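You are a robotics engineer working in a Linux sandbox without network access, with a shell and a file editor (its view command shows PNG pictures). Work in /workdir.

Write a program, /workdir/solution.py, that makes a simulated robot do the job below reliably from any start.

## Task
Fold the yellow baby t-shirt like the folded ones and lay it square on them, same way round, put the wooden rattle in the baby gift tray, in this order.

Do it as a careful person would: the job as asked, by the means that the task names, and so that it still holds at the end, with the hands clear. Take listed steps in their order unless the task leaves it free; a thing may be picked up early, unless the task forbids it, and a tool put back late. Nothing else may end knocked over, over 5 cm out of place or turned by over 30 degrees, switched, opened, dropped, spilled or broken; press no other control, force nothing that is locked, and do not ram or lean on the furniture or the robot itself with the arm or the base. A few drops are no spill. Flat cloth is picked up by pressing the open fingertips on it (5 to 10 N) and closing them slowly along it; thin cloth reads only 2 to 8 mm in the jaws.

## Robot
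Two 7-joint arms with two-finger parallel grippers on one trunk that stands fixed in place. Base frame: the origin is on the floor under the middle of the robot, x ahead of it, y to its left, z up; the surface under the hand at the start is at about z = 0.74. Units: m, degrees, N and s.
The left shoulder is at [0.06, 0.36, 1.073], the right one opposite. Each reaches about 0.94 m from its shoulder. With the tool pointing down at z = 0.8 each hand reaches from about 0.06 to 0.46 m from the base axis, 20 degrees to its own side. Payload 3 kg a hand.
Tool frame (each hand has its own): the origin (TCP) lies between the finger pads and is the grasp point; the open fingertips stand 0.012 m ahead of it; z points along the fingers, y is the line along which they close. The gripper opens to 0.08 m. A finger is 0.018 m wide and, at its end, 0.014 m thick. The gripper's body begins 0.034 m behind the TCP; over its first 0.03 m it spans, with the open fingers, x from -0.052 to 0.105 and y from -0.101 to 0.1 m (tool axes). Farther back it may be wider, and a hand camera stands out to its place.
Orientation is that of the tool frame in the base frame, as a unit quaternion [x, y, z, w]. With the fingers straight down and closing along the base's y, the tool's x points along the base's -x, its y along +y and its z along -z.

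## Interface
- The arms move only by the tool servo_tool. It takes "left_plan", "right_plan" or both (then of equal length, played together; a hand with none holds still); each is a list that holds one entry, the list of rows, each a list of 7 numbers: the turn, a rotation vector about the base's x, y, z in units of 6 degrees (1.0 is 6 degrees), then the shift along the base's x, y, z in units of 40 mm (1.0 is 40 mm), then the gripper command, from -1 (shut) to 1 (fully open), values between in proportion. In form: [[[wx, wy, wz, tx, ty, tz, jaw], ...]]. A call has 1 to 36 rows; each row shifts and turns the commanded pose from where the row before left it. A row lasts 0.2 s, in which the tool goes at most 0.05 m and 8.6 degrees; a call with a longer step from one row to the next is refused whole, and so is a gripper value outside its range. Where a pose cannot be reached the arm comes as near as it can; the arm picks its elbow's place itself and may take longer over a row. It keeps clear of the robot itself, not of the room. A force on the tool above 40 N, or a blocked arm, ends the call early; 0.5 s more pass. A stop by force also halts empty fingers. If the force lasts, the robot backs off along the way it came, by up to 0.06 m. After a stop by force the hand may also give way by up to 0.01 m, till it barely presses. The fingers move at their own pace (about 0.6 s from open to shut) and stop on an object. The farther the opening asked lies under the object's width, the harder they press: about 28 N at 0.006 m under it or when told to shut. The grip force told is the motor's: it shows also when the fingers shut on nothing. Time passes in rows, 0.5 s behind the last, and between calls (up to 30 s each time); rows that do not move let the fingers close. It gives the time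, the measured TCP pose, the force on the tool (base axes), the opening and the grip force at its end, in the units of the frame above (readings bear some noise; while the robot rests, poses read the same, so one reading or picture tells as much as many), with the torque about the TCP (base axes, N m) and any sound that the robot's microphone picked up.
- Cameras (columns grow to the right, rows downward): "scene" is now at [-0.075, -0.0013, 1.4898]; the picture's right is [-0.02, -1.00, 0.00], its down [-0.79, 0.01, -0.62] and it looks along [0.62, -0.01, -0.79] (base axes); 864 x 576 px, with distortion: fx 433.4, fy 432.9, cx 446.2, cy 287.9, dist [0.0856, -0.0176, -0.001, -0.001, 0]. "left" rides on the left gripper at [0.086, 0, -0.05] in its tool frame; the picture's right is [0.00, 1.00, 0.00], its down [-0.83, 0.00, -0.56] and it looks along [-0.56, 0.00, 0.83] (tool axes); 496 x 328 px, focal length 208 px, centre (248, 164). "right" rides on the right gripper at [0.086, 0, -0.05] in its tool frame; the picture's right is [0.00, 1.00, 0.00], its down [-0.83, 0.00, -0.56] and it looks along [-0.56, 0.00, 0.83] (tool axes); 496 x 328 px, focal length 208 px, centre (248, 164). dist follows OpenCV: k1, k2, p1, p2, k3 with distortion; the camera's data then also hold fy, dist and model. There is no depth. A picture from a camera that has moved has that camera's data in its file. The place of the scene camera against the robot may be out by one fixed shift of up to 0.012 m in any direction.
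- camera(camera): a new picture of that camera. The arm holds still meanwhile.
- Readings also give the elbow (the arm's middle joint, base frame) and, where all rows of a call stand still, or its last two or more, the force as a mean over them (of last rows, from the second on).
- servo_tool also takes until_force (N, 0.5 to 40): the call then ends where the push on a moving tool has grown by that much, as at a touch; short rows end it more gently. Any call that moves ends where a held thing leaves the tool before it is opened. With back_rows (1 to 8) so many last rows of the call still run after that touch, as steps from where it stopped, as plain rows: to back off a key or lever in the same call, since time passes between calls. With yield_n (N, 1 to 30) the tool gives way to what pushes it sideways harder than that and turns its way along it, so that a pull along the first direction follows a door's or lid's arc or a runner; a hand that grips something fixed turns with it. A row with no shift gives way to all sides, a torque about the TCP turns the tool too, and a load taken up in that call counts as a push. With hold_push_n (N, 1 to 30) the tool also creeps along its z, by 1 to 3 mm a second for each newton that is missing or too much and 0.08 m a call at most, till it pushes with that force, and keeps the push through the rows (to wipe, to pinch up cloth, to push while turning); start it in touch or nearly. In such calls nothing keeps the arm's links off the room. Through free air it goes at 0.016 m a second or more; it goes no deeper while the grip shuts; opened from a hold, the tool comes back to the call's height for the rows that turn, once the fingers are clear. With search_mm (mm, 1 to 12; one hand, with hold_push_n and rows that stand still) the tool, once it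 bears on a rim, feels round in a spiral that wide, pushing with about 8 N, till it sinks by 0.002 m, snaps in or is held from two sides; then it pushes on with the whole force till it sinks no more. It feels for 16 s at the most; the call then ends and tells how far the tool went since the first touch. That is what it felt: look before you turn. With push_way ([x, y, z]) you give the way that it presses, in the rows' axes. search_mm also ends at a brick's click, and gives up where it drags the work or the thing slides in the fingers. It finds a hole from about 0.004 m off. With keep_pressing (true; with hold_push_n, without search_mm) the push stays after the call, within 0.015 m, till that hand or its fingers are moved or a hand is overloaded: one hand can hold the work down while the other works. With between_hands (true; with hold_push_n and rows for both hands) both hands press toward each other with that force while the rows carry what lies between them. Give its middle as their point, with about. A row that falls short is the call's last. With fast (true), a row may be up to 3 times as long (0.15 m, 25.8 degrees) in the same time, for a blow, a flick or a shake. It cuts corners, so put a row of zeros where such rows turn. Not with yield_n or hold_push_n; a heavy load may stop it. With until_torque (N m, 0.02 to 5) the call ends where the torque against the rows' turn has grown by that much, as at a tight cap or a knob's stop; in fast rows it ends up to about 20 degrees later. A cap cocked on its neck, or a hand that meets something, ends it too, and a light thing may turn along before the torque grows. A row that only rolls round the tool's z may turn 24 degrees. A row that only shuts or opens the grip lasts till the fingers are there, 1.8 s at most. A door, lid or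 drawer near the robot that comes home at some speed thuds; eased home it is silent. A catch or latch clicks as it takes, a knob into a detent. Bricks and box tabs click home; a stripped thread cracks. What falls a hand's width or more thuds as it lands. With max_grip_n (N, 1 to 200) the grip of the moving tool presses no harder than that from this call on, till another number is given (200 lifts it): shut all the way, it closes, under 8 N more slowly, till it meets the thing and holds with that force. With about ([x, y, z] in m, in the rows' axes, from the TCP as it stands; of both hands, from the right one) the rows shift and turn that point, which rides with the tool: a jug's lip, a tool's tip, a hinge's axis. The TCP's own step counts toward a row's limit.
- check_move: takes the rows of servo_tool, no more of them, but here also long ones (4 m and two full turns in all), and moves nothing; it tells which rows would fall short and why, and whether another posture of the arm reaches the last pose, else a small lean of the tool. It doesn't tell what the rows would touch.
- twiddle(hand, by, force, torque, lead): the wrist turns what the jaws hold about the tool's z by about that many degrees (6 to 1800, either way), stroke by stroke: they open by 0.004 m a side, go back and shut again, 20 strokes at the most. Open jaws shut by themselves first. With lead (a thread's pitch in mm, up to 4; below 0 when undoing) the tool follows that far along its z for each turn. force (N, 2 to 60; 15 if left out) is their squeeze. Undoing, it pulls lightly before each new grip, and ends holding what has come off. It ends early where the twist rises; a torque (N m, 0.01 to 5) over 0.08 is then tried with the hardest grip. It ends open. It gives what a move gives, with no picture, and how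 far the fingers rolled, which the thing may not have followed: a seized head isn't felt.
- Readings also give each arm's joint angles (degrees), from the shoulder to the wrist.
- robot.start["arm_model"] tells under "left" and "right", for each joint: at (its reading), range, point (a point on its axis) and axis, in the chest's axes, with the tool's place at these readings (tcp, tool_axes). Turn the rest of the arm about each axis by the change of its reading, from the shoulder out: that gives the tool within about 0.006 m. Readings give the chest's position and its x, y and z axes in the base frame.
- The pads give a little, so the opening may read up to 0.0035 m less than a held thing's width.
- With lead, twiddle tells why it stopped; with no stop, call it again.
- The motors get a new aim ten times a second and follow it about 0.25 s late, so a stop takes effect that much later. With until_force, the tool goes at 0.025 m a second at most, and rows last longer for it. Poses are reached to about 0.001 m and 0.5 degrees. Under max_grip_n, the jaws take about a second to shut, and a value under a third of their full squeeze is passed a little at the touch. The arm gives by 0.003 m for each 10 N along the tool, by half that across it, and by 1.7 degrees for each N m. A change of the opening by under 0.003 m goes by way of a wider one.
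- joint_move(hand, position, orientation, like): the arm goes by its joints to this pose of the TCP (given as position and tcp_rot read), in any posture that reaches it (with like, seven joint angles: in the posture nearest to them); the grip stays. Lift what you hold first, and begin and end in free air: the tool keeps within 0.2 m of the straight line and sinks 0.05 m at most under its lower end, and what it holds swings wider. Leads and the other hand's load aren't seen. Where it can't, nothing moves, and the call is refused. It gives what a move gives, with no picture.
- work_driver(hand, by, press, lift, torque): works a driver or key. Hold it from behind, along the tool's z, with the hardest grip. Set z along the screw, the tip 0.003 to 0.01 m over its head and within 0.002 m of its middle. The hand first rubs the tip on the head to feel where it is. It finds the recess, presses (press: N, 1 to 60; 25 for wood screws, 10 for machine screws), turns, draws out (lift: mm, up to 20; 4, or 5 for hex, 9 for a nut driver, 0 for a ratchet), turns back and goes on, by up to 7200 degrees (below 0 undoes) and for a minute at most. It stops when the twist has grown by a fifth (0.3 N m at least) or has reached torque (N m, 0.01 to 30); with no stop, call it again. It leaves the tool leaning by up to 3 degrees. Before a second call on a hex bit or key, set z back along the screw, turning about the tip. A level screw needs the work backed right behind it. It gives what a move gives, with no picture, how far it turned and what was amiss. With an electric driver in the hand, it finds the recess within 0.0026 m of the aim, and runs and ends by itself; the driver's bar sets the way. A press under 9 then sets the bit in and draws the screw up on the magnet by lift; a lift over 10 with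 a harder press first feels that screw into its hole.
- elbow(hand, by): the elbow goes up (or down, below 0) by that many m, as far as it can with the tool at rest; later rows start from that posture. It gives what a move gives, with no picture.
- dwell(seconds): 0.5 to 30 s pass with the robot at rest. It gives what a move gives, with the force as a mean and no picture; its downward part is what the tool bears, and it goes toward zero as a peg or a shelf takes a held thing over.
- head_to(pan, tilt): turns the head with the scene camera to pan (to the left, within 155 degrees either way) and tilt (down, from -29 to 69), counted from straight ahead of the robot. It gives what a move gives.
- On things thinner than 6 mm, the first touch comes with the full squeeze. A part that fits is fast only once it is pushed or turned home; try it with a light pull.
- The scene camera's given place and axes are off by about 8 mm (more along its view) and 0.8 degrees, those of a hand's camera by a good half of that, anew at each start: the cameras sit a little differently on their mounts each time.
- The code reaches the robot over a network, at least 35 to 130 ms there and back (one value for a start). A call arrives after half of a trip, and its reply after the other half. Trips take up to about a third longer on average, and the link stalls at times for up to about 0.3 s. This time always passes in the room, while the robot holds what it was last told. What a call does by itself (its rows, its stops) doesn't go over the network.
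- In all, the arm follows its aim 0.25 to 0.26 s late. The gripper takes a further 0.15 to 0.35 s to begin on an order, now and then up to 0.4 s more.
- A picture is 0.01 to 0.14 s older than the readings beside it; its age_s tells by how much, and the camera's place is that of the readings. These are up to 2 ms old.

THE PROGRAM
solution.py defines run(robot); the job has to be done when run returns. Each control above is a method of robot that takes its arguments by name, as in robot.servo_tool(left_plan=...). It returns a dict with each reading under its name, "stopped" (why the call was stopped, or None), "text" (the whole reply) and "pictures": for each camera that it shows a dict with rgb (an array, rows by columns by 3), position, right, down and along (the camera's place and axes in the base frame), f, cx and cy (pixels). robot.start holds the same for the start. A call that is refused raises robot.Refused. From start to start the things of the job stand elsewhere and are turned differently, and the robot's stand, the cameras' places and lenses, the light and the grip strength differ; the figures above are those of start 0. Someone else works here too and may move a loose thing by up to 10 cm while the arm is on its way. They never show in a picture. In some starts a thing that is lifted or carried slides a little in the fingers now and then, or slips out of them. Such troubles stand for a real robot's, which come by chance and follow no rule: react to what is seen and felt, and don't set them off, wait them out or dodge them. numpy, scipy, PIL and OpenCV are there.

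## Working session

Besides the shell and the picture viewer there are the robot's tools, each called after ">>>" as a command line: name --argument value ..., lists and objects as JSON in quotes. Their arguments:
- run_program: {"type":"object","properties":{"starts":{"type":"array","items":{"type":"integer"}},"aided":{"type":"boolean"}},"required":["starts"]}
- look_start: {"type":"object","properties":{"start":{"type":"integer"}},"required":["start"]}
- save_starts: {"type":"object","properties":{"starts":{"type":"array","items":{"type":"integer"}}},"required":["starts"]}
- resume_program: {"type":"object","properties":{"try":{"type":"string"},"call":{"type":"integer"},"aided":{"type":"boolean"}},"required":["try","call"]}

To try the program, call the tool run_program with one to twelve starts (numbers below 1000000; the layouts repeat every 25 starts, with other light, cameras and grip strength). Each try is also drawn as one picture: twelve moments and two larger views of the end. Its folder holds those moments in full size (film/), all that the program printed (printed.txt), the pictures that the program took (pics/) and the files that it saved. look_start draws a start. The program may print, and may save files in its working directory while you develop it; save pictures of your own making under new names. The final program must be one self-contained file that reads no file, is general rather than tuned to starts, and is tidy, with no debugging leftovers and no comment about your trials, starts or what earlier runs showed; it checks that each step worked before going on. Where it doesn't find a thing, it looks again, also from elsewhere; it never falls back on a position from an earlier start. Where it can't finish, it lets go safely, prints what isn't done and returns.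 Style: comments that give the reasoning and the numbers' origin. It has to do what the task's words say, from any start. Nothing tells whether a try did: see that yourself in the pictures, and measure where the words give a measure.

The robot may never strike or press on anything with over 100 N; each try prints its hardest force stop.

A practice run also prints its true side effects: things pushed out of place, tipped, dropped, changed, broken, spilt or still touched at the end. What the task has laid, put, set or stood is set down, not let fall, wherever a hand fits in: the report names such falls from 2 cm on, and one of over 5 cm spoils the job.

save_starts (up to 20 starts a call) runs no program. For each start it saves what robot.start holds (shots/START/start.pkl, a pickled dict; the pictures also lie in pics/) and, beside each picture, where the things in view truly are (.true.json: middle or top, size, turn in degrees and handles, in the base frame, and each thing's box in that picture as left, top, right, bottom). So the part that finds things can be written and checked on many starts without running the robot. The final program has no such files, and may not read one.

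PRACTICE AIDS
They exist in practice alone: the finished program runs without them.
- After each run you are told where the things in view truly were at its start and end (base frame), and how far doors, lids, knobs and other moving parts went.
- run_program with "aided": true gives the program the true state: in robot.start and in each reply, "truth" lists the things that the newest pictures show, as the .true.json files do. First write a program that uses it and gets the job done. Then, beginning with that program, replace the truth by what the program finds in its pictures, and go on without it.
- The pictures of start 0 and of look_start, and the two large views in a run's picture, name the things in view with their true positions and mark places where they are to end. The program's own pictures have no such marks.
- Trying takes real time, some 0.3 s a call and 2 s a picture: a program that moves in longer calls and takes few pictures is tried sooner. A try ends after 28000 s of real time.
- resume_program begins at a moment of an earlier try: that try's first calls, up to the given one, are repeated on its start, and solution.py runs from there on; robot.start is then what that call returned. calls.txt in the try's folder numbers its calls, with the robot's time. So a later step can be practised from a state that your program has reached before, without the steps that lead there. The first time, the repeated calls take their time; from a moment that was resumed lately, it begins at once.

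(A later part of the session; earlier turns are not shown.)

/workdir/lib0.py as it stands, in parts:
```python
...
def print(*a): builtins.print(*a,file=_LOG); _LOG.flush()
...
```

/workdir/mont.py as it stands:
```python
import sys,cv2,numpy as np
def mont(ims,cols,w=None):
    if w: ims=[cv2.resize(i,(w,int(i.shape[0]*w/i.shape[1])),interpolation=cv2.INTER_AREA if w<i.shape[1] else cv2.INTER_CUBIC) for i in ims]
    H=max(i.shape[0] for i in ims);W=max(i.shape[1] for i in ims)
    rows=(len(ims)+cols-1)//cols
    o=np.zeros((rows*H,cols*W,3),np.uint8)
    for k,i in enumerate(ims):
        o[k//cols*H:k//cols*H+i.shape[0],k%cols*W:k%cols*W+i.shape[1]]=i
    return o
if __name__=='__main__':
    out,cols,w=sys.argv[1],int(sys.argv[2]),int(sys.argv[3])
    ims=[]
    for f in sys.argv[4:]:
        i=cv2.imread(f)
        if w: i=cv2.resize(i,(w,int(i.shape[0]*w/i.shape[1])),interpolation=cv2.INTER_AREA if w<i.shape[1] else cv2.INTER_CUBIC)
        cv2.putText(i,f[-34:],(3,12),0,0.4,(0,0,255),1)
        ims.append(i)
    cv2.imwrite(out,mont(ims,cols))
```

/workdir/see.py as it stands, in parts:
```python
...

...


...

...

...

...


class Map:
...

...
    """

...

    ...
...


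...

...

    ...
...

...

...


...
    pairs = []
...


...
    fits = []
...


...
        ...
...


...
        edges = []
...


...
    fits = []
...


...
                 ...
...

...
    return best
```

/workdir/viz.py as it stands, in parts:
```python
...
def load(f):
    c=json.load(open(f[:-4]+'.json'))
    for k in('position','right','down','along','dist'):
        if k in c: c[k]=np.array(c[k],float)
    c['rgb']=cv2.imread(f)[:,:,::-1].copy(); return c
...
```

```bash
cd /workdir; mkdir -p src; cat > src/a_head.py <<'E'
"""Fold the yellow t-shirt, lay it on the folded ones, then put the rattle in the tray.

The shirt is spread by the two corners that stick out farthest, taken by its hem and laid
face down. Its sides are folded in by the sleeves, its hem is brought up to the collar, and
the packet is carried by its fold and laid on the stack, which turns it front up.
Units are m, degrees and N, in the base frame unless said otherwise.
"""
import cv2
import numpy as np
from scipy import ndimage
from scipy.optimize import least_squares
from scipy.spatial import cKDTree
from scipy.spatial.transform import Rotation

# ---- The robot, from its description.
HANDS = ("left", "right")
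SIDE = {"left": 1, "right": -1}
SHOULDER = {hand: np.array([0.06, 0.36 * SIDE[hand], 1.073]) for hand in HANDS}
TABLE = 0.74
CAMERA_AT = np.array([0.086, 0.0, -0.05])   # hand camera in the tool frame
CAMERA_TILT = 34.0                          # its view against the fingers
OPEN, SHUT = 0.08, 0.0
MAX_ROWS = 36
# From arm_model: the wrist's centre lies 0.207 behind the TCP and 0.088 to the side, and upper
# arm and forearm add up to 0.72, of which 0.69 can be used without stretching the elbow.
WRIST_BACK, WRIST_SIDE, ARM_REACH = 0.207, 0.088, 0.69

# ---- The things, measured from above. A shirt's own frame has u running from the collar to
# the hem and v to the left of that; each outline is given as its left half.
SHIRT_LENGTH, SHIRT_HALF_WIDTH = 0.34, 0.127
SLEEVE_TIP, SLEEVE_HEEL, ARMPIT = (0.083, 0.2), (0.148, 0.165), (0.14, SHIRT_HALF_WIDTH)
FOLD_AT = 0.078     # side fold: half the folded ones' width, less 3 mm for the packet's spreading
COLLAR = [(0.014, 0.0), (0.011, 0.03), (0.0, 0.045)]
OPEN_HALF = COLLAR + [(0.037, 0.107), SLEEVE_TIP, SLEEVE_HEEL, ARMPIT, (SHIRT_LENGTH, SHIRT_HALF_WIDTH)]
FOLDED_HALF = COLLAR + [(0.022, FOLD_AT), (SHIRT_LENGTH, FOLD_AT)]
# The stack's frame lies in its middle, with u towards the collar.
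STACK_HALF = [(0.078, 0.0), (0.086, 0.043), (0.068, 0.076), (0.045, 0.081), (-0.07, 0.071), (-0.086, 0.055)]
STACK_LENGTH, STACK_WIDTH, STACK_HEIGHT = 0.178, 0.163, 0.045
TRAY_LENGTH, TRAY_WIDTH, TRAY_HEIGHT, TRAY_FLOOR = 0.34, 0.215, 0.022, 0.005
BALL_RADIUS, HANDLE_RADIUS, HANDLE_END = 0.02, 0.0085, 0.085    # the last from the ball's middle


class Trouble(Exception):
    """A step has not worked; the caller may look again and repeat it."""


# ------------------------------------------------------------------------------ geometry

def unit(vector):
    return vector / (np.linalg.norm(vector, axis=-1, keepdims=True) + 1e-12)


def heading(vector):
    return float(np.degrees(np.arctan2(vector[1], vector[0])))


def wrap(angle, middle=0.0, period=360.0):
    return (angle - middle + period / 2) % period - period / 2 + middle


class Frame:
    """A place and a direction on the table."""

    def __init__(self, origin, angle):
        self.origin, self.angle = np.array(origin[:2], float), float(angle)
        c, s = np.cos(np.radians(angle)), np.sin(np.radians(angle))
        self.axes = np.array([[c, s], [-s, c]])

    def world(self, points):
        return np.asarray(points, float) @ self.axes + self.origin

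    def local(self, points):
        return (np.asarray(points, float)[..., :2] - self.origin) @ self.axes.T

    def at(self, u, v, height):
        return np.append(self.world([u, v]), TABLE + height)

    def shifted(self, u, v=0.0, turn=0.0):
        return Frame(self.world([u, v]), self.angle + turn)


def whole(left, right=None):
    """Joins two half outlines to a polygon."""
    return np.array(left + [(u, -v) for u, v in reversed(right or left)])


def box(u0, u1, v0, v1):
    return np.array([(u0, v0), (u0, v1), (u1, v1), (u1, v0)])


def along(corners, closed=True, spacing=0.002):
    """Evenly spaced points on a polygon or an open line."""
    corners = np.asarray(corners, float)
    if closed:
        corners = np.vstack([corners, corners[:1]])
    run = np.append(0, np.cumsum(np.linalg.norm(np.diff(corners, axis=0), axis=1)))
    at = np.arange(0, run[-1], spacing)
    return np.column_stack([np.interp(at, run, corners[:, k]) for k in (0, 1)])


def fit_outline(model, outline, frame):
    """Moves the model's points onto the outline; gives the frame and the share that fits."""
    tree = cKDTree(outline)
    for tolerance in np.geomspace(0.03, 0.004, 30):
        gap, index = tree.query(frame.world(model))
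        weight = 1 / (1 + (gap / tolerance) ** 2) ** 2
        middle, target = np.average(model, 0, weight), np.average(outline[index], 0, weight)
        moment = ((model - middle) * weight[:, None]).T @ (outline[index] - target)
        angle = heading([np.trace(moment), moment[0, 1] - moment[1, 0]])
        frame = Frame(target, angle).shifted(*-middle)
    return frame, float(np.mean(tree.query(frame.world(model))[0] < 0.008))


def pointing(yaw=0.0, pitch=0.0, roll=0.0):
    """Fingers down. At yaw 0 they close along y with the camera on the robot's side; pitch
    swings their tips away from the camera's side, roll to the left of that."""
    return Rotation.from_euler("ZYX", [yaw, -pitch, roll], degrees=True) * Rotation.from_quat([0, 1, 0, 0])


def overreach(hand, position, rotation):
    axis = rotation.apply([0, 0, 1])
    flange = position - WRIST_BACK * axis - SHOULDER[hand]
    depth = flange @ axis
    return np.hypot(depth, np.linalg.norm(flange - depth * axis) - WRIST_SIDE) - ARM_REACH


def lean_to_reach(hand, position, rotation):
    """Leans the tool away from its shoulder as far as the reach asks; gives it and the lean."""
    axis = unit(np.cross(position - SHOULDER[hand], [0, 0, 1]))
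    for lean in range(31):
        leant = Rotation.from_rotvec(axis * lean, degrees=True) * rotation
        if overreach(hand, position, leant) <= 0:
            break
    return leant, lean


E
cat > src/b_see.py <<'E'
# -------------------------------------------------------------------------------- seeing

class Picture:
    """A picture with its camera's pose; mount is a small turn and shift in the camera's axes."""

    def __init__(self, data, mount=np.zeros(6)):
        self.data = data
        axes = np.column_stack([data["right"], data["down"], data["along"]])
        self.axes = axes @ Rotation.from_rotvec(mount[:3]).as_matrix()
        self.position = np.asarray(data["position"]) + axes @ mount[3:]

    def pixels(self, points):
        seen = (points - self.position) @ self.axes
        depth = np.maximum(seen[..., 2], 1e-3)
        x, y = seen[..., 0] / depth, seen[..., 1] / depth
        if self.data.get("dist") is not None:
            k1, k2, p1, p2, k3 = self.data["dist"]
            r2 = np.minimum(x * x + y * y, 3.0)     # the polynomial only holds inside the picture
            gain = 1 + r2 * (k1 + r2 * (k2 + r2 * k3))
            x, y = (x * gain + 2 * p1 * x * y + p2 * (r2 + 2 * x * x),
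                    y * gain + 2 * p2 * x * y + p1 * (r2 + 2 * y * y))
        return self.data["cx"] + self.data["f"] * x, self.data["cy"] + self.data.get("fy", self.data["f"]) * y

    def hits(self, rays, z):
        """Where rays, given in the camera's axes, meet the level z."""
        rays = rays @ self.axes.T
        return (self.position + rays * ((z - self.position[2]) / rays[:, 2:]))[:, :2]


class Map:
    """A picture redrawn as a plan of the level that lies `height` over the table.

    Rows run along x and columns along y. Colours are logarithms of ratios to the table's own
    colour in the same picture, which takes out the light and the camera's cast.
    """

    def __init__(self, picture, height, middle, half, cell=0.001):
        self.picture, self.cell = picture, cell
        half = np.broadcast_to(half, 2)
        self.corner = np.asarray(middle[:2]) - half
        self.points = self.world(np.moveaxis(np.indices((2 * half / cell).astype(int)), 0, -1))
        rgb, self.valid = self.sample(self.points, TABLE + height)
        # Most of what lies in reach before the robot is bare table.
        wood, seen = self.sample(np.moveaxis(np.mgrid[0.38:0.95:0.01, -0.5:0.4:0.01], 0, -1), TABLE)
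        if seen.sum() < 100:
            raise Trouble("the table is not in the picture")
        red, green, blue = np.moveaxis(np.log((rgb + 4) / (np.median(wood[seen], axis=0) + 4)), -1, 0)
        self.redness, self.yellowness, self.brightness = (
            np.where(self.valid, layer, 0).astype(np.float32) for layer in (red - green, green - blue, green))

    def sample(self, points, z):
        x, y = self.picture.pixels(np.dstack([points, np.full(points.shape[:2], z)]))
        image = np.asarray(self.picture.data["rgb"], np.float32)
        valid = (x >= 0) & (x <= image.shape[1] - 1) & (y >= 0) & (y <= image.shape[0] - 1)
        return cv2.remap(image, x.astype(np.float32), y.astype(np.float32), cv2.INTER_LINEAR), valid

    def world(self, cells):
        return self.corner + np.asarray(cells) * self.cell

    def read(self, layer, points):
        cells = np.moveaxis((np.asarray(points) - self.corner) / self.cell, -1, 0)
        return ndimage.map_coordinates(np.asarray(layer, np.float32), cells, order=1)

    def blur(self, layer, size):
        return cv2.GaussianBlur(layer, (0, 0), size / self.cell)

    def morph(self, mask, operation, size):
        kernel = cv2.getStructuringElement(cv2.MORPH_ELLIPSE, (2 * round(size / self.cell / 2) + 1,) * 2)
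        return cv2.morphologyEx(mask.astype(np.uint8), operation, kernel) > 0

    def fill(self, polygon):
        cells = np.round((polygon - self.corner) / self.cell)[:, ::-1].astype(np.int32)
        return cv2.fillPoly(np.zeros(self.valid.shape, np.uint8), [cells], 1) > 0

    def area(self, mask):
        return mask.sum() * self.cell ** 2

    def largest(self, mask, weight=None):
        labels, count = ndimage.label(mask)
        if not count:
            return mask
        sizes = ndimage.sum(mask if weight is None else weight, labels, range(1, count + 1))
        return ndimage.binary_fill_holes(labels == 1 + np.argmax(sizes))

    def outline(self, mask):
        contours, _ = cv2.findContours(mask.astype(np.uint8), cv2.RETR_EXTERNAL, cv2.CHAIN_APPROX_NONE)
        points = self.world(max(contours, key=len)[:, 0, ::-1])
        return along(ndimage.gaussian_filter1d(points, 1.5, axis=0, mode="wrap"), spacing=0.001)

    def yellow(self):
        """The shirt is 0.32 yellower than the table, no redder and much brighter; pale wood
        is at most 0.2 yellower, and redder."""
        yellowness, redness = self.blur(self.yellowness, 0.001), self.blur(self.redness, 0.002)
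        mask = (yellowness - 1.5 * np.maximum(redness, 0) > 0.18) & (redness > -0.17) & (self.brightness > -0.6)
        mask = self.morph(self.morph(mask, cv2.MORPH_OPEN, 0.004), cv2.MORPH_CLOSE, 0.006)
        return self.largest(mask, (yellowness > 0.25) & (self.brightness > 0))


class Cloth:
    """The yellow shirt as a map shows it."""

    def __init__(self, plan, mask=None):
        self.plan, self.mask = plan, plan.yellow() if mask is None else mask
        self.area = plan.area(self.mask)
        if self.area < 0.008:       # even in a heap it covers three times as much
            raise Trouble("the yellow shirt is not in view")
        self.points = plan.points[self.mask]
        self.outline = plan.outline(self.mask)
        self.middle = (self.outline.min(0) + self.outline.max(0)) / 2

    def covers(self, polygon):
        return float(self.mask[self.plan.fill(polygon)].mean())

    def outside(self, polygon, margin):
        """The area of cloth that lies more than the margin outside the polygon."""
        return self.plan.area(self.mask & ~self.plan.morph(self.plan.fill(polygon), cv2.MORPH_DILATE, 2 * margin))

    def edge(self, frame, width=0.016):
        """How far the cloth runs on along the frame's u, in a lane as wide as a finger."""
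        steps = np.arange(0, 0.4, 0.001)
        lanes = np.stack(np.meshgrid(steps, np.linspace(-width / 2, width / 2, 9)), -1)
        return float(np.median(steps[np.argmax(self.plan.read(self.mask, frame.world(lanes)) < 0.5, axis=1)]))

    def flower(self):
        """The middle of the white print on the front (0.06 across), or None."""
        inner = self.plan.morph(self.mask, cv2.MORPH_ERODE, 0.008)
        white = self.plan.largest(inner & (self.plan.blur(self.plan.yellowness, 0.002) < 0)
                                  & (self.plan.brightness > np.median(self.plan.brightness[self.mask])))
        return self.plan.points[white].mean(0) if self.plan.area(white) > 0.0008 else None


def fit_mount(pictures):
    """Finds how a hand camera sits on its mount, from pictures taken at one spot with the hand
    turned: only the true mount puts each detail at the same place in all of them."""
    first = Picture(pictures[0])
    level = TABLE + 0.015       # details lie between the table and the top of the things on it
    plans = [Map(Picture(data), level - TABLE, first.position + [0.08, 0, 0], (0.2, 0.3), 0.002) for data in pictures]
    greys = [np.clip(128 + 200 * (plan.blur(plan.brightness, 0.002) - plan.blur(plan.brightness, 0.02)), 0, 255)
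             .astype(np.uint8) for plan in plans]
    pairs = []
    for other in range(1, len(plans)):
        both = plans[0].morph(plans[0].valid & plans[other].valid, cv2.MORPH_ERODE, 0.06)
        start = cv2.goodFeaturesToTrack(greys[0], 200, 0.02, 6, mask=both.astype(np.uint8), blockSize=7)
        if start is None:
            continue
        end, found, _ = cv2.calcOpticalFlowPyrLK(greys[0], greys[other], start, None, winSize=(17, 17), maxLevel=2)
        back, _, _ = cv2.calcOpticalFlowPyrLK(greys[other], greys[0], end, None, winSize=(17, 17), maxLevel=2)
        good = ((found > 0) & (np.linalg.norm(back - start, axis=2) < 0.3)
                & (np.linalg.norm(end - start, axis=2) < 10))[:, 0]
        pairs.append([(pictures[k], (np.column_stack([plans[k].world(cells[good, 0, ::-1]), np.full(good.sum(), level)])
                                     - plans[k].picture.position) @ plans[k].picture.axes)
                      for k, cells in ((0, start), (other, end))])
    spread = np.array([0.008] * 3 + [0.004] * 3)    # the mounts' stated error, in rad and m

    def misfit(scaled):
        gaps = [Picture(a, scaled * spread).hits(rays_a, level) - Picture(b, scaled * spread).hits(rays_b, level)
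                for (a, rays_a), (b, rays_b) in pairs]
        return np.concatenate([gap.ravel() / 0.001 for gap in gaps] + [scaled])

    rough = least_squares(misfit, np.zeros(6), loss="soft_l1").x
    return least_squares(misfit, rough, loss="cauchy").x * spread


def find_stack(plan):
    """The frame of the top folded shirt, which is 0.28 less red than the table and brighter."""
    green = (plan.blur(plan.redness, 0.0015) < -0.16) & (plan.brightness > -0.15) & (np.abs(plan.yellowness) < 0.2)
    mask = plan.largest(plan.morph(green, cv2.MORPH_OPEN, 0.012))
    if not 0.6 < plan.area(mask) / (STACK_LENGTH * STACK_WIDTH) < 1.25:
        raise Trouble("the folded shirts are not in view")
    middle, outline, model = plan.points[mask].mean(0), plan.outline(mask), along(whole(STACK_HALF))
    # Its print sits off the middle, away from the collar.
    print_ = plan.largest(plan.morph(mask, cv2.MORPH_ERODE, 0.02) & ~green, plan.brightness)
    angles = [heading(middle - plan.points[print_].mean(0))] if plan.area(print_) > 0.0005 else range(0, 360, 30)
    return max((fit_outline(model, outline, Frame(middle, angle)) for angle in angles), key=lambda fit: fit[1])[0]


def find_tray(plan, stack):
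    """The frame of the tray round the stack: its rim shows as a thin bright line."""
    ridge = np.clip(plan.blur(plan.brightness, 0.0015) - plan.blur(plan.brightness, 0.006), -0.15, 0.15)
    u, v = TRAY_LENGTH / 2 - 0.003, TRAY_WIDTH / 2 - 0.003      # the middle of the rim
    rim = along(box(-u, u, -v, v), spacing=0.008)
    shifts = np.mgrid[-0.08:0.0801:0.002, -0.026:0.0261:0.002].reshape(2, -1).T
    fits = []
    for turn in np.arange(-8, 8.1, 1.0):
        frame = stack.shifted(0, 0, turn)
        scores = plan.read(ridge, frame.world(rim + shifts[:, None])).mean(1)
        fits.append((scores.max(), frame.shifted(*shifts[scores.argmax()])))
    score, frame = max(fits, key=lambda fit: fit[0])
    if score < 0.03:
        raise Trouble("the tray is not in view")
    return frame


def find_rattle(plan):
    """The rattle's frame: the ball's middle, with u along the handle. The band round the ball
    is 0.26 redder and 0.29 less yellow than the table; roses are bluer, red paint is darker."""
    redness, yellowness = plan.blur(plan.redness, 0.0015), plan.blur(plan.yellowness, 0.0015)
    pink = ((redness > 0.08) & (redness < 0.45) & (redness - yellowness > 0.25) & (redness + yellowness > -0.2)
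            & (yellowness < -0.05) & (plan.brightness > -0.35))
    wood = np.clip(plan.brightness + 2 * plan.redness + np.maximum(plan.yellowness, 0), -0.3, 0.9)
    grid = np.mgrid[-0.032:0.098:0.002, -0.031:0.032:0.002].reshape(2, -1).T
    depth = np.minimum(np.linalg.norm(grid, axis=1) - BALL_RADIUS - 0.002, np.hypot(
        grid[:, 0] - np.clip(grid[:, 0], 0, HANDLE_END - HANDLE_RADIUS), grid[:, 1]) - HANDLE_RADIUS)
    grid, depth = grid[depth < 0.008], depth[depth < 0.008]
    parts = [np.where(depth < 0, 1 / np.sum(part & (depth < 0)), -1 / np.sum(part & (depth >= 0))) * part
             for part in (grid[:, 0] < 0.028, grid[:, 0] >= 0.028)]

    def contrasts(frame):
        return np.array(parts) @ plan.read(wood, frame.world(grid))

    fits = []
    labels, count = ndimage.label(plan.morph(pink, cv2.MORPH_CLOSE, 0.008))
    for label in range(1, count + 1):
        band = labels == label
        if not 0.00008 < plan.area(band) < 0.0015:      # the band shows as about 0.04 by 0.012
            continue
        frame = max((Frame(plan.points[band].mean(0), angle) for angle in range(0, 360, 5)),
                    key=lambda f: contrasts(f).sum())
        for step in (0.004, 0.004, 0.002, 0.002, 0.002, 0.001, 0.001, 0.001):
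            frame = max((frame.shifted(u * step, v * step, turn * step * 1000) for u in (-1, 0, 1)
                         for v in (-1, 0, 1) for turn in (-1, 0, 1)), key=lambda f: contrasts(f).sum())
        fits.append((contrasts(frame).min(), frame))
    score, frame = max(fits, key=lambda fit: fit[0], default=(0, None))
    if score < 0.15:
        raise Trouble("the rattle is not in view")
    return frame


def far_corners(cloth):
    """Pairs of sharp corners of a heap, those far apart first. Each corner is a frame on the spot
    to pinch, whose v runs along the corner's straighter edge."""
    outline = cloth.outline
    ahead, behind = (unit(np.roll(outline, shift, 0) - outline) for shift in (-14, 14))
    inward = unit(ahead + behind)
    bend = 180 - np.degrees(np.arccos(np.clip(np.sum(ahead * behind, 1), -1, 1)))
    bend *= cloth.plan.read(cloth.mask, outline + 0.006 * inward) > 0.5
    corners = []
    for k in np.flatnonzero((bend == ndimage.maximum_filter1d(bend, 31, mode="wrap")) & (bend > 20)):
        edges = []
        for way in (1, -1):
            run = outline[(k + way * np.arange(5, 50)) % len(outline)]
            _, spread, axes = np.linalg.svd(run - run.mean(0), full_matrices=False)
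            yaw = wrap(heading(axes[0]) + 90, 0, 180)
            edges.append((spread[1] / spread[0] + abs(yaw) / 900, yaw))     # of equals, the lesser turn
        corners.append((Frame(outline[k] + 0.018 * inward[k], min(edges)[1]), min(bend[k], 75)))
    pairs = [(np.linalg.norm(a.origin - b.origin) + 0.0008 * (bend_a + bend_b), a, b)
             for a, bend_a in corners for b, bend_b in corners if a.origin[1] > b.origin[1]]
    return [{"left": a, "right": b} for _, a, b in sorted(pairs, key=lambda pair: -pair[0])]


def find_hem(cloth):
    """The shirt's frame as its hem gives it, or None: a straight edge of the body's width
    between two square corners."""
    u, v = SHIRT_LENGTH, SHIRT_HALF_WIDTH
    model = along([(u - 0.08, v), (u, v), (u, -v), (u - 0.08, -v)], closed=False, spacing=0.004)
    fits = []
    for angle in range(0, 360, 20):
        frame = Frame(cloth.points.mean(0), angle)
        frame, share = fit_outline(model, cloth.outline, frame.shifted(cloth.edge(frame, 0.1) - u))
        if cloth.covers(frame.world(box(u - 0.08, u, -v, v))) > 0.85:
            fits.append((share, frame))
    share, frame = max(fits, key=lambda fit: fit[0], default=(0, None))
    return frame if share > 0.7 else None


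def choose_bench(plan, cloth, tray):
    """Where to lay the shirt out, collar towards the robot: on bare table, with room for the
    hands beside the sleeves, and with the hem in reach of both arms."""
    yellowness, redness, brightness = (plan.blur(layer, 0.006) for layer in (plan.yellowness, plan.redness, plan.brightness))
    shirt = plan.morph(cloth.mask, cv2.MORPH_DILATE, 0.05)
    # The floor is 0.24 less yellow than the table; the table's near edge runs across the view.
    floor = np.median(yellowness[:, np.abs(plan.points[0, :, 1]) < 0.25], axis=1) < -0.1
    near_edge = plan.points[floor & (plan.points[:, 0, 0] < cloth.middle[0]), 0, 0].max(initial=plan.corner[0]) + 0.015
    things = (np.abs(yellowness) > 0.16) | (np.abs(redness) > 0.14) | (np.abs(brightness - plan.blur(brightness, 0.03)) > 0.3)
    things &= ~shirt & (plan.points[..., 0] > near_edge + 0.1)
    things |= plan.fill(tray.world(box(-TRAY_LENGTH / 2, TRAY_LENGTH / 2, -TRAY_WIDTH / 2, TRAY_WIDTH / 2)))
    room = (ndimage.distance_transform_edt(~things) - ndimage.distance_transform_edt(things)) * plan.cell
    room = room.astype(np.float32)
    outline = along(whole(OPEN_HALF), spacing=0.01)
    footprint = np.vstack([outline, outline * (1, 0.6), outline * (1, 0.2)])
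    hands = np.array([(0.17, 0.265), (0.17, -0.265)])       # the grippers' outer ends, pinching the cuffs

    def cost(frame):
        stretch = max(overreach(hand, frame.at(SHIRT_LENGTH, SIDE[hand] * FOLD_AT, 0.015), pointing()) for hand in HANDS)
        lacks = (2 * (0.03 - plan.read(room, frame.world(footprint)).min()),
                 -plan.read(room, frame.world(hands)).min(),
                 2 * (near_edge + 0.025 - frame.origin[0]),
                 stretch + 0.01)
        return sum(max(lack, 0) ** 2 for lack in lacks) + (frame.angle / 1200) ** 2 + ((frame.origin[0] - 0.36) / 8) ** 2 + (frame.origin[1] / 40) ** 2

    best = min((Frame((x, y), 0) for x in np.arange(0.26, 0.46, 0.04) for y in np.arange(-0.4, 0.41, 0.02)), key=cost)
    for step in (0.02, 0.01, 0.01, 0.01, 0.005, 0.005):
        best = min((best.shifted(u * step, v * step, turn * step * 300) for u in (-1, 0, 1)
                    for v in (-1, 0, 1) for turn in (-1, 0, 1)), key=cost)
    if plan.read(room, best.world(footprint)).min() < 0:
        raise Trouble("there is no room on the table to fold the shirt")
    return best


E
cat src/a_head.py src/b_see.py > see.py
cat > t5.py <<'E'
from see import *
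import pickle,glob,time
from viz import ortho,mont
np.set_printoptions(precision=4,suppress=True,linewidth=200)
ims=[]
for fn in sorted(glob.glob('runs/022*/data.pkl')):
    D=pickle.load(open(fn,'rb')); t0=time.time()
    f=lambda n:[t for t in D['truth'] if n in t['name']][0]
    M={h:fit_mount([D[h,k] for k in range(4)]) for h in HANDS}
    print(fn,M['left'],M['right'],round(time.time()-t0,2))
    for m in(np.zeros(6),M['left']):
        p=Picture(D['stack'],m); s=find_stack(Map(p,0.04,f('folded')['centre'],0.2)); t=find_tray(Map(p,0.022,s.origin,0.3),s); r=find_rattle(Map(Picture(D['rattle'],m),0.02,f('rattle')['centre'],0.15))
        R=Frame(f('rattle')['centre'],f('rattle')['yaw']+180)
        print('  stack',s.origin-f('folded')['centre'][:2],round(s.angle-90-f('folded')['yaw'],1),'tray',t.origin-f('gift')['centre'][:2],round(t.angle-90-f('gift')['yaw'],1),'rattle',R.local(r.origin),round(wrap(r.angle-R.angle),1))
    plan=Map(Picture(D['heap'],M['right']),0.006,f('yellow')['centre'],0.2); c=Cloth(plan); P=far_corners(c)[0]; oc=np.array(f('yellow')['own_corners'])
    print('  corners',P['left'].local(oc[3]),round(P['left'].angle),P['right'].local(oc[2]),round(P['right'].angle),find_hem(c))
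E
python3 t5.py
```

```text
runs/022_start1/data.pkl [-0.0005  0.0028  0.0007  0.0051 -0.0014  0.0121] [-0.0003  0.0081  0.0038 -0.004  -0.0044 -0.0029] 0.11
  stack [ 0.0001 -0.0056] -0.5 tray [-0.008  -0.0106] 0.5 rattle [-0.0271 -0.0017] -3.0
  stack [-0.0017  0.0003] -1.6 tray [-0.0012  0.0005] 0.4 rattle [-0.0317  0.0014] -5.0
  corners [-0.0035  0.015 ] -26 [ 0.0008 -0.014 ] 7 None
runs/022_start10/data.pkl [-0.0026  0.0035 -0.0033 -0.0003 -0.0004 -0.0045] [ 0.0042  0.0015  0.     -0.0011  0.0021  0.0032] 0.07
  stack [-0.0005 -0.0014] -2.9 tray [-0.0003 -0.0006] 0.1 rattle [-0.0311  0.0003] -5.0
  stack [-0.0008 -0.0001] -1.6 tray [-0.0007  0.0004] 0.4 rattle [-0.0331  0.0009] -4.0
  corners [-0.0045  0.0148] -26 [ 0.0006 -0.0148] 8 None
runs/022_start4/data.pkl [ 0.0007 -0.0029 -0.0043  0.0008 -0.0006  0.0064] [-0.0003  0.0004 -0.0039 -0.002   0.0003 -0.0019] 0.07
  stack [-0.0005  0.0008] -0.2 tray [-0.0016  0.0011] -0.2 rattle [-0.0312  0.0006] -1.0
  stack [-0.0017  0.0005] -1.0 tray [-0.0007  0.0007] 0.0 rattle [-0.0307  0.0006] 0.0
  corners [-0.0028  0.0154] -42 [ 0.0011 -0.014 ] -12 None
runs/022_start5/data.pkl [-0.0005  0.0001 -0.0155 -0.0033 -0.0042 -0.0015] [-0.0003  0.0035 -0.0095  0.0043 -0.0016  0.005 ] 0.07
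  stack [0.0035 0.0022] -3.0 tray [0.0056 0.0051] -1.0 rattle [-0.0351  0.0031] -5.0
  stack [-0.0008 -0.0008] -2.1 tray [0.0017 0.0014] -0.1 rattle [-0.0302  0.0003] -4.0
  corners [0.0008 0.0114] -41 [ 0.0004 -0.0152] -7 None
runs/022_start6/data.pkl [ 0.0057 -0.0033 -0.0016  0.0001  0.003  -0.0075] [-0.0089  0.005   0.0057 -0.0028 -0.0016  0.0061] 0.08
  stack [-0.0021 -0.    ] -3.5 tray [0.0226 0.0036] 0.5 rattle [-0.0313  0.0004] -7.0
  stack [-0.0015 -0.0001] -1.1 tray [-0.0005  0.0002] -0.1 rattle [-0.0307  0.0011] -6.0
  corners [-0.0006  0.0146] 1 [ 0.002  -0.0151] 29 None
runs/022_start9/data.pkl [0.0042 0.0113 0.0034 0.001  0.0005 0.0117] [ 0.0012 -0.0025 -0.006  -0.0003  0.0025  0.0013] 0.07
  stack [ 0.0004 -0.0043] 0.3 tray [-0.0075  0.0015] 0.3 rattle [-0.0314 -0.003 ] 0.0
  stack [-0.0012 -0.    ] -0.8 tray [-0.0012 -0.0002] 0.2 rattle [-0.0313  0.0003] 0.0
  corners [-0.0015  0.0149] -36 [ 0.002  -0.0161] -6 None
```

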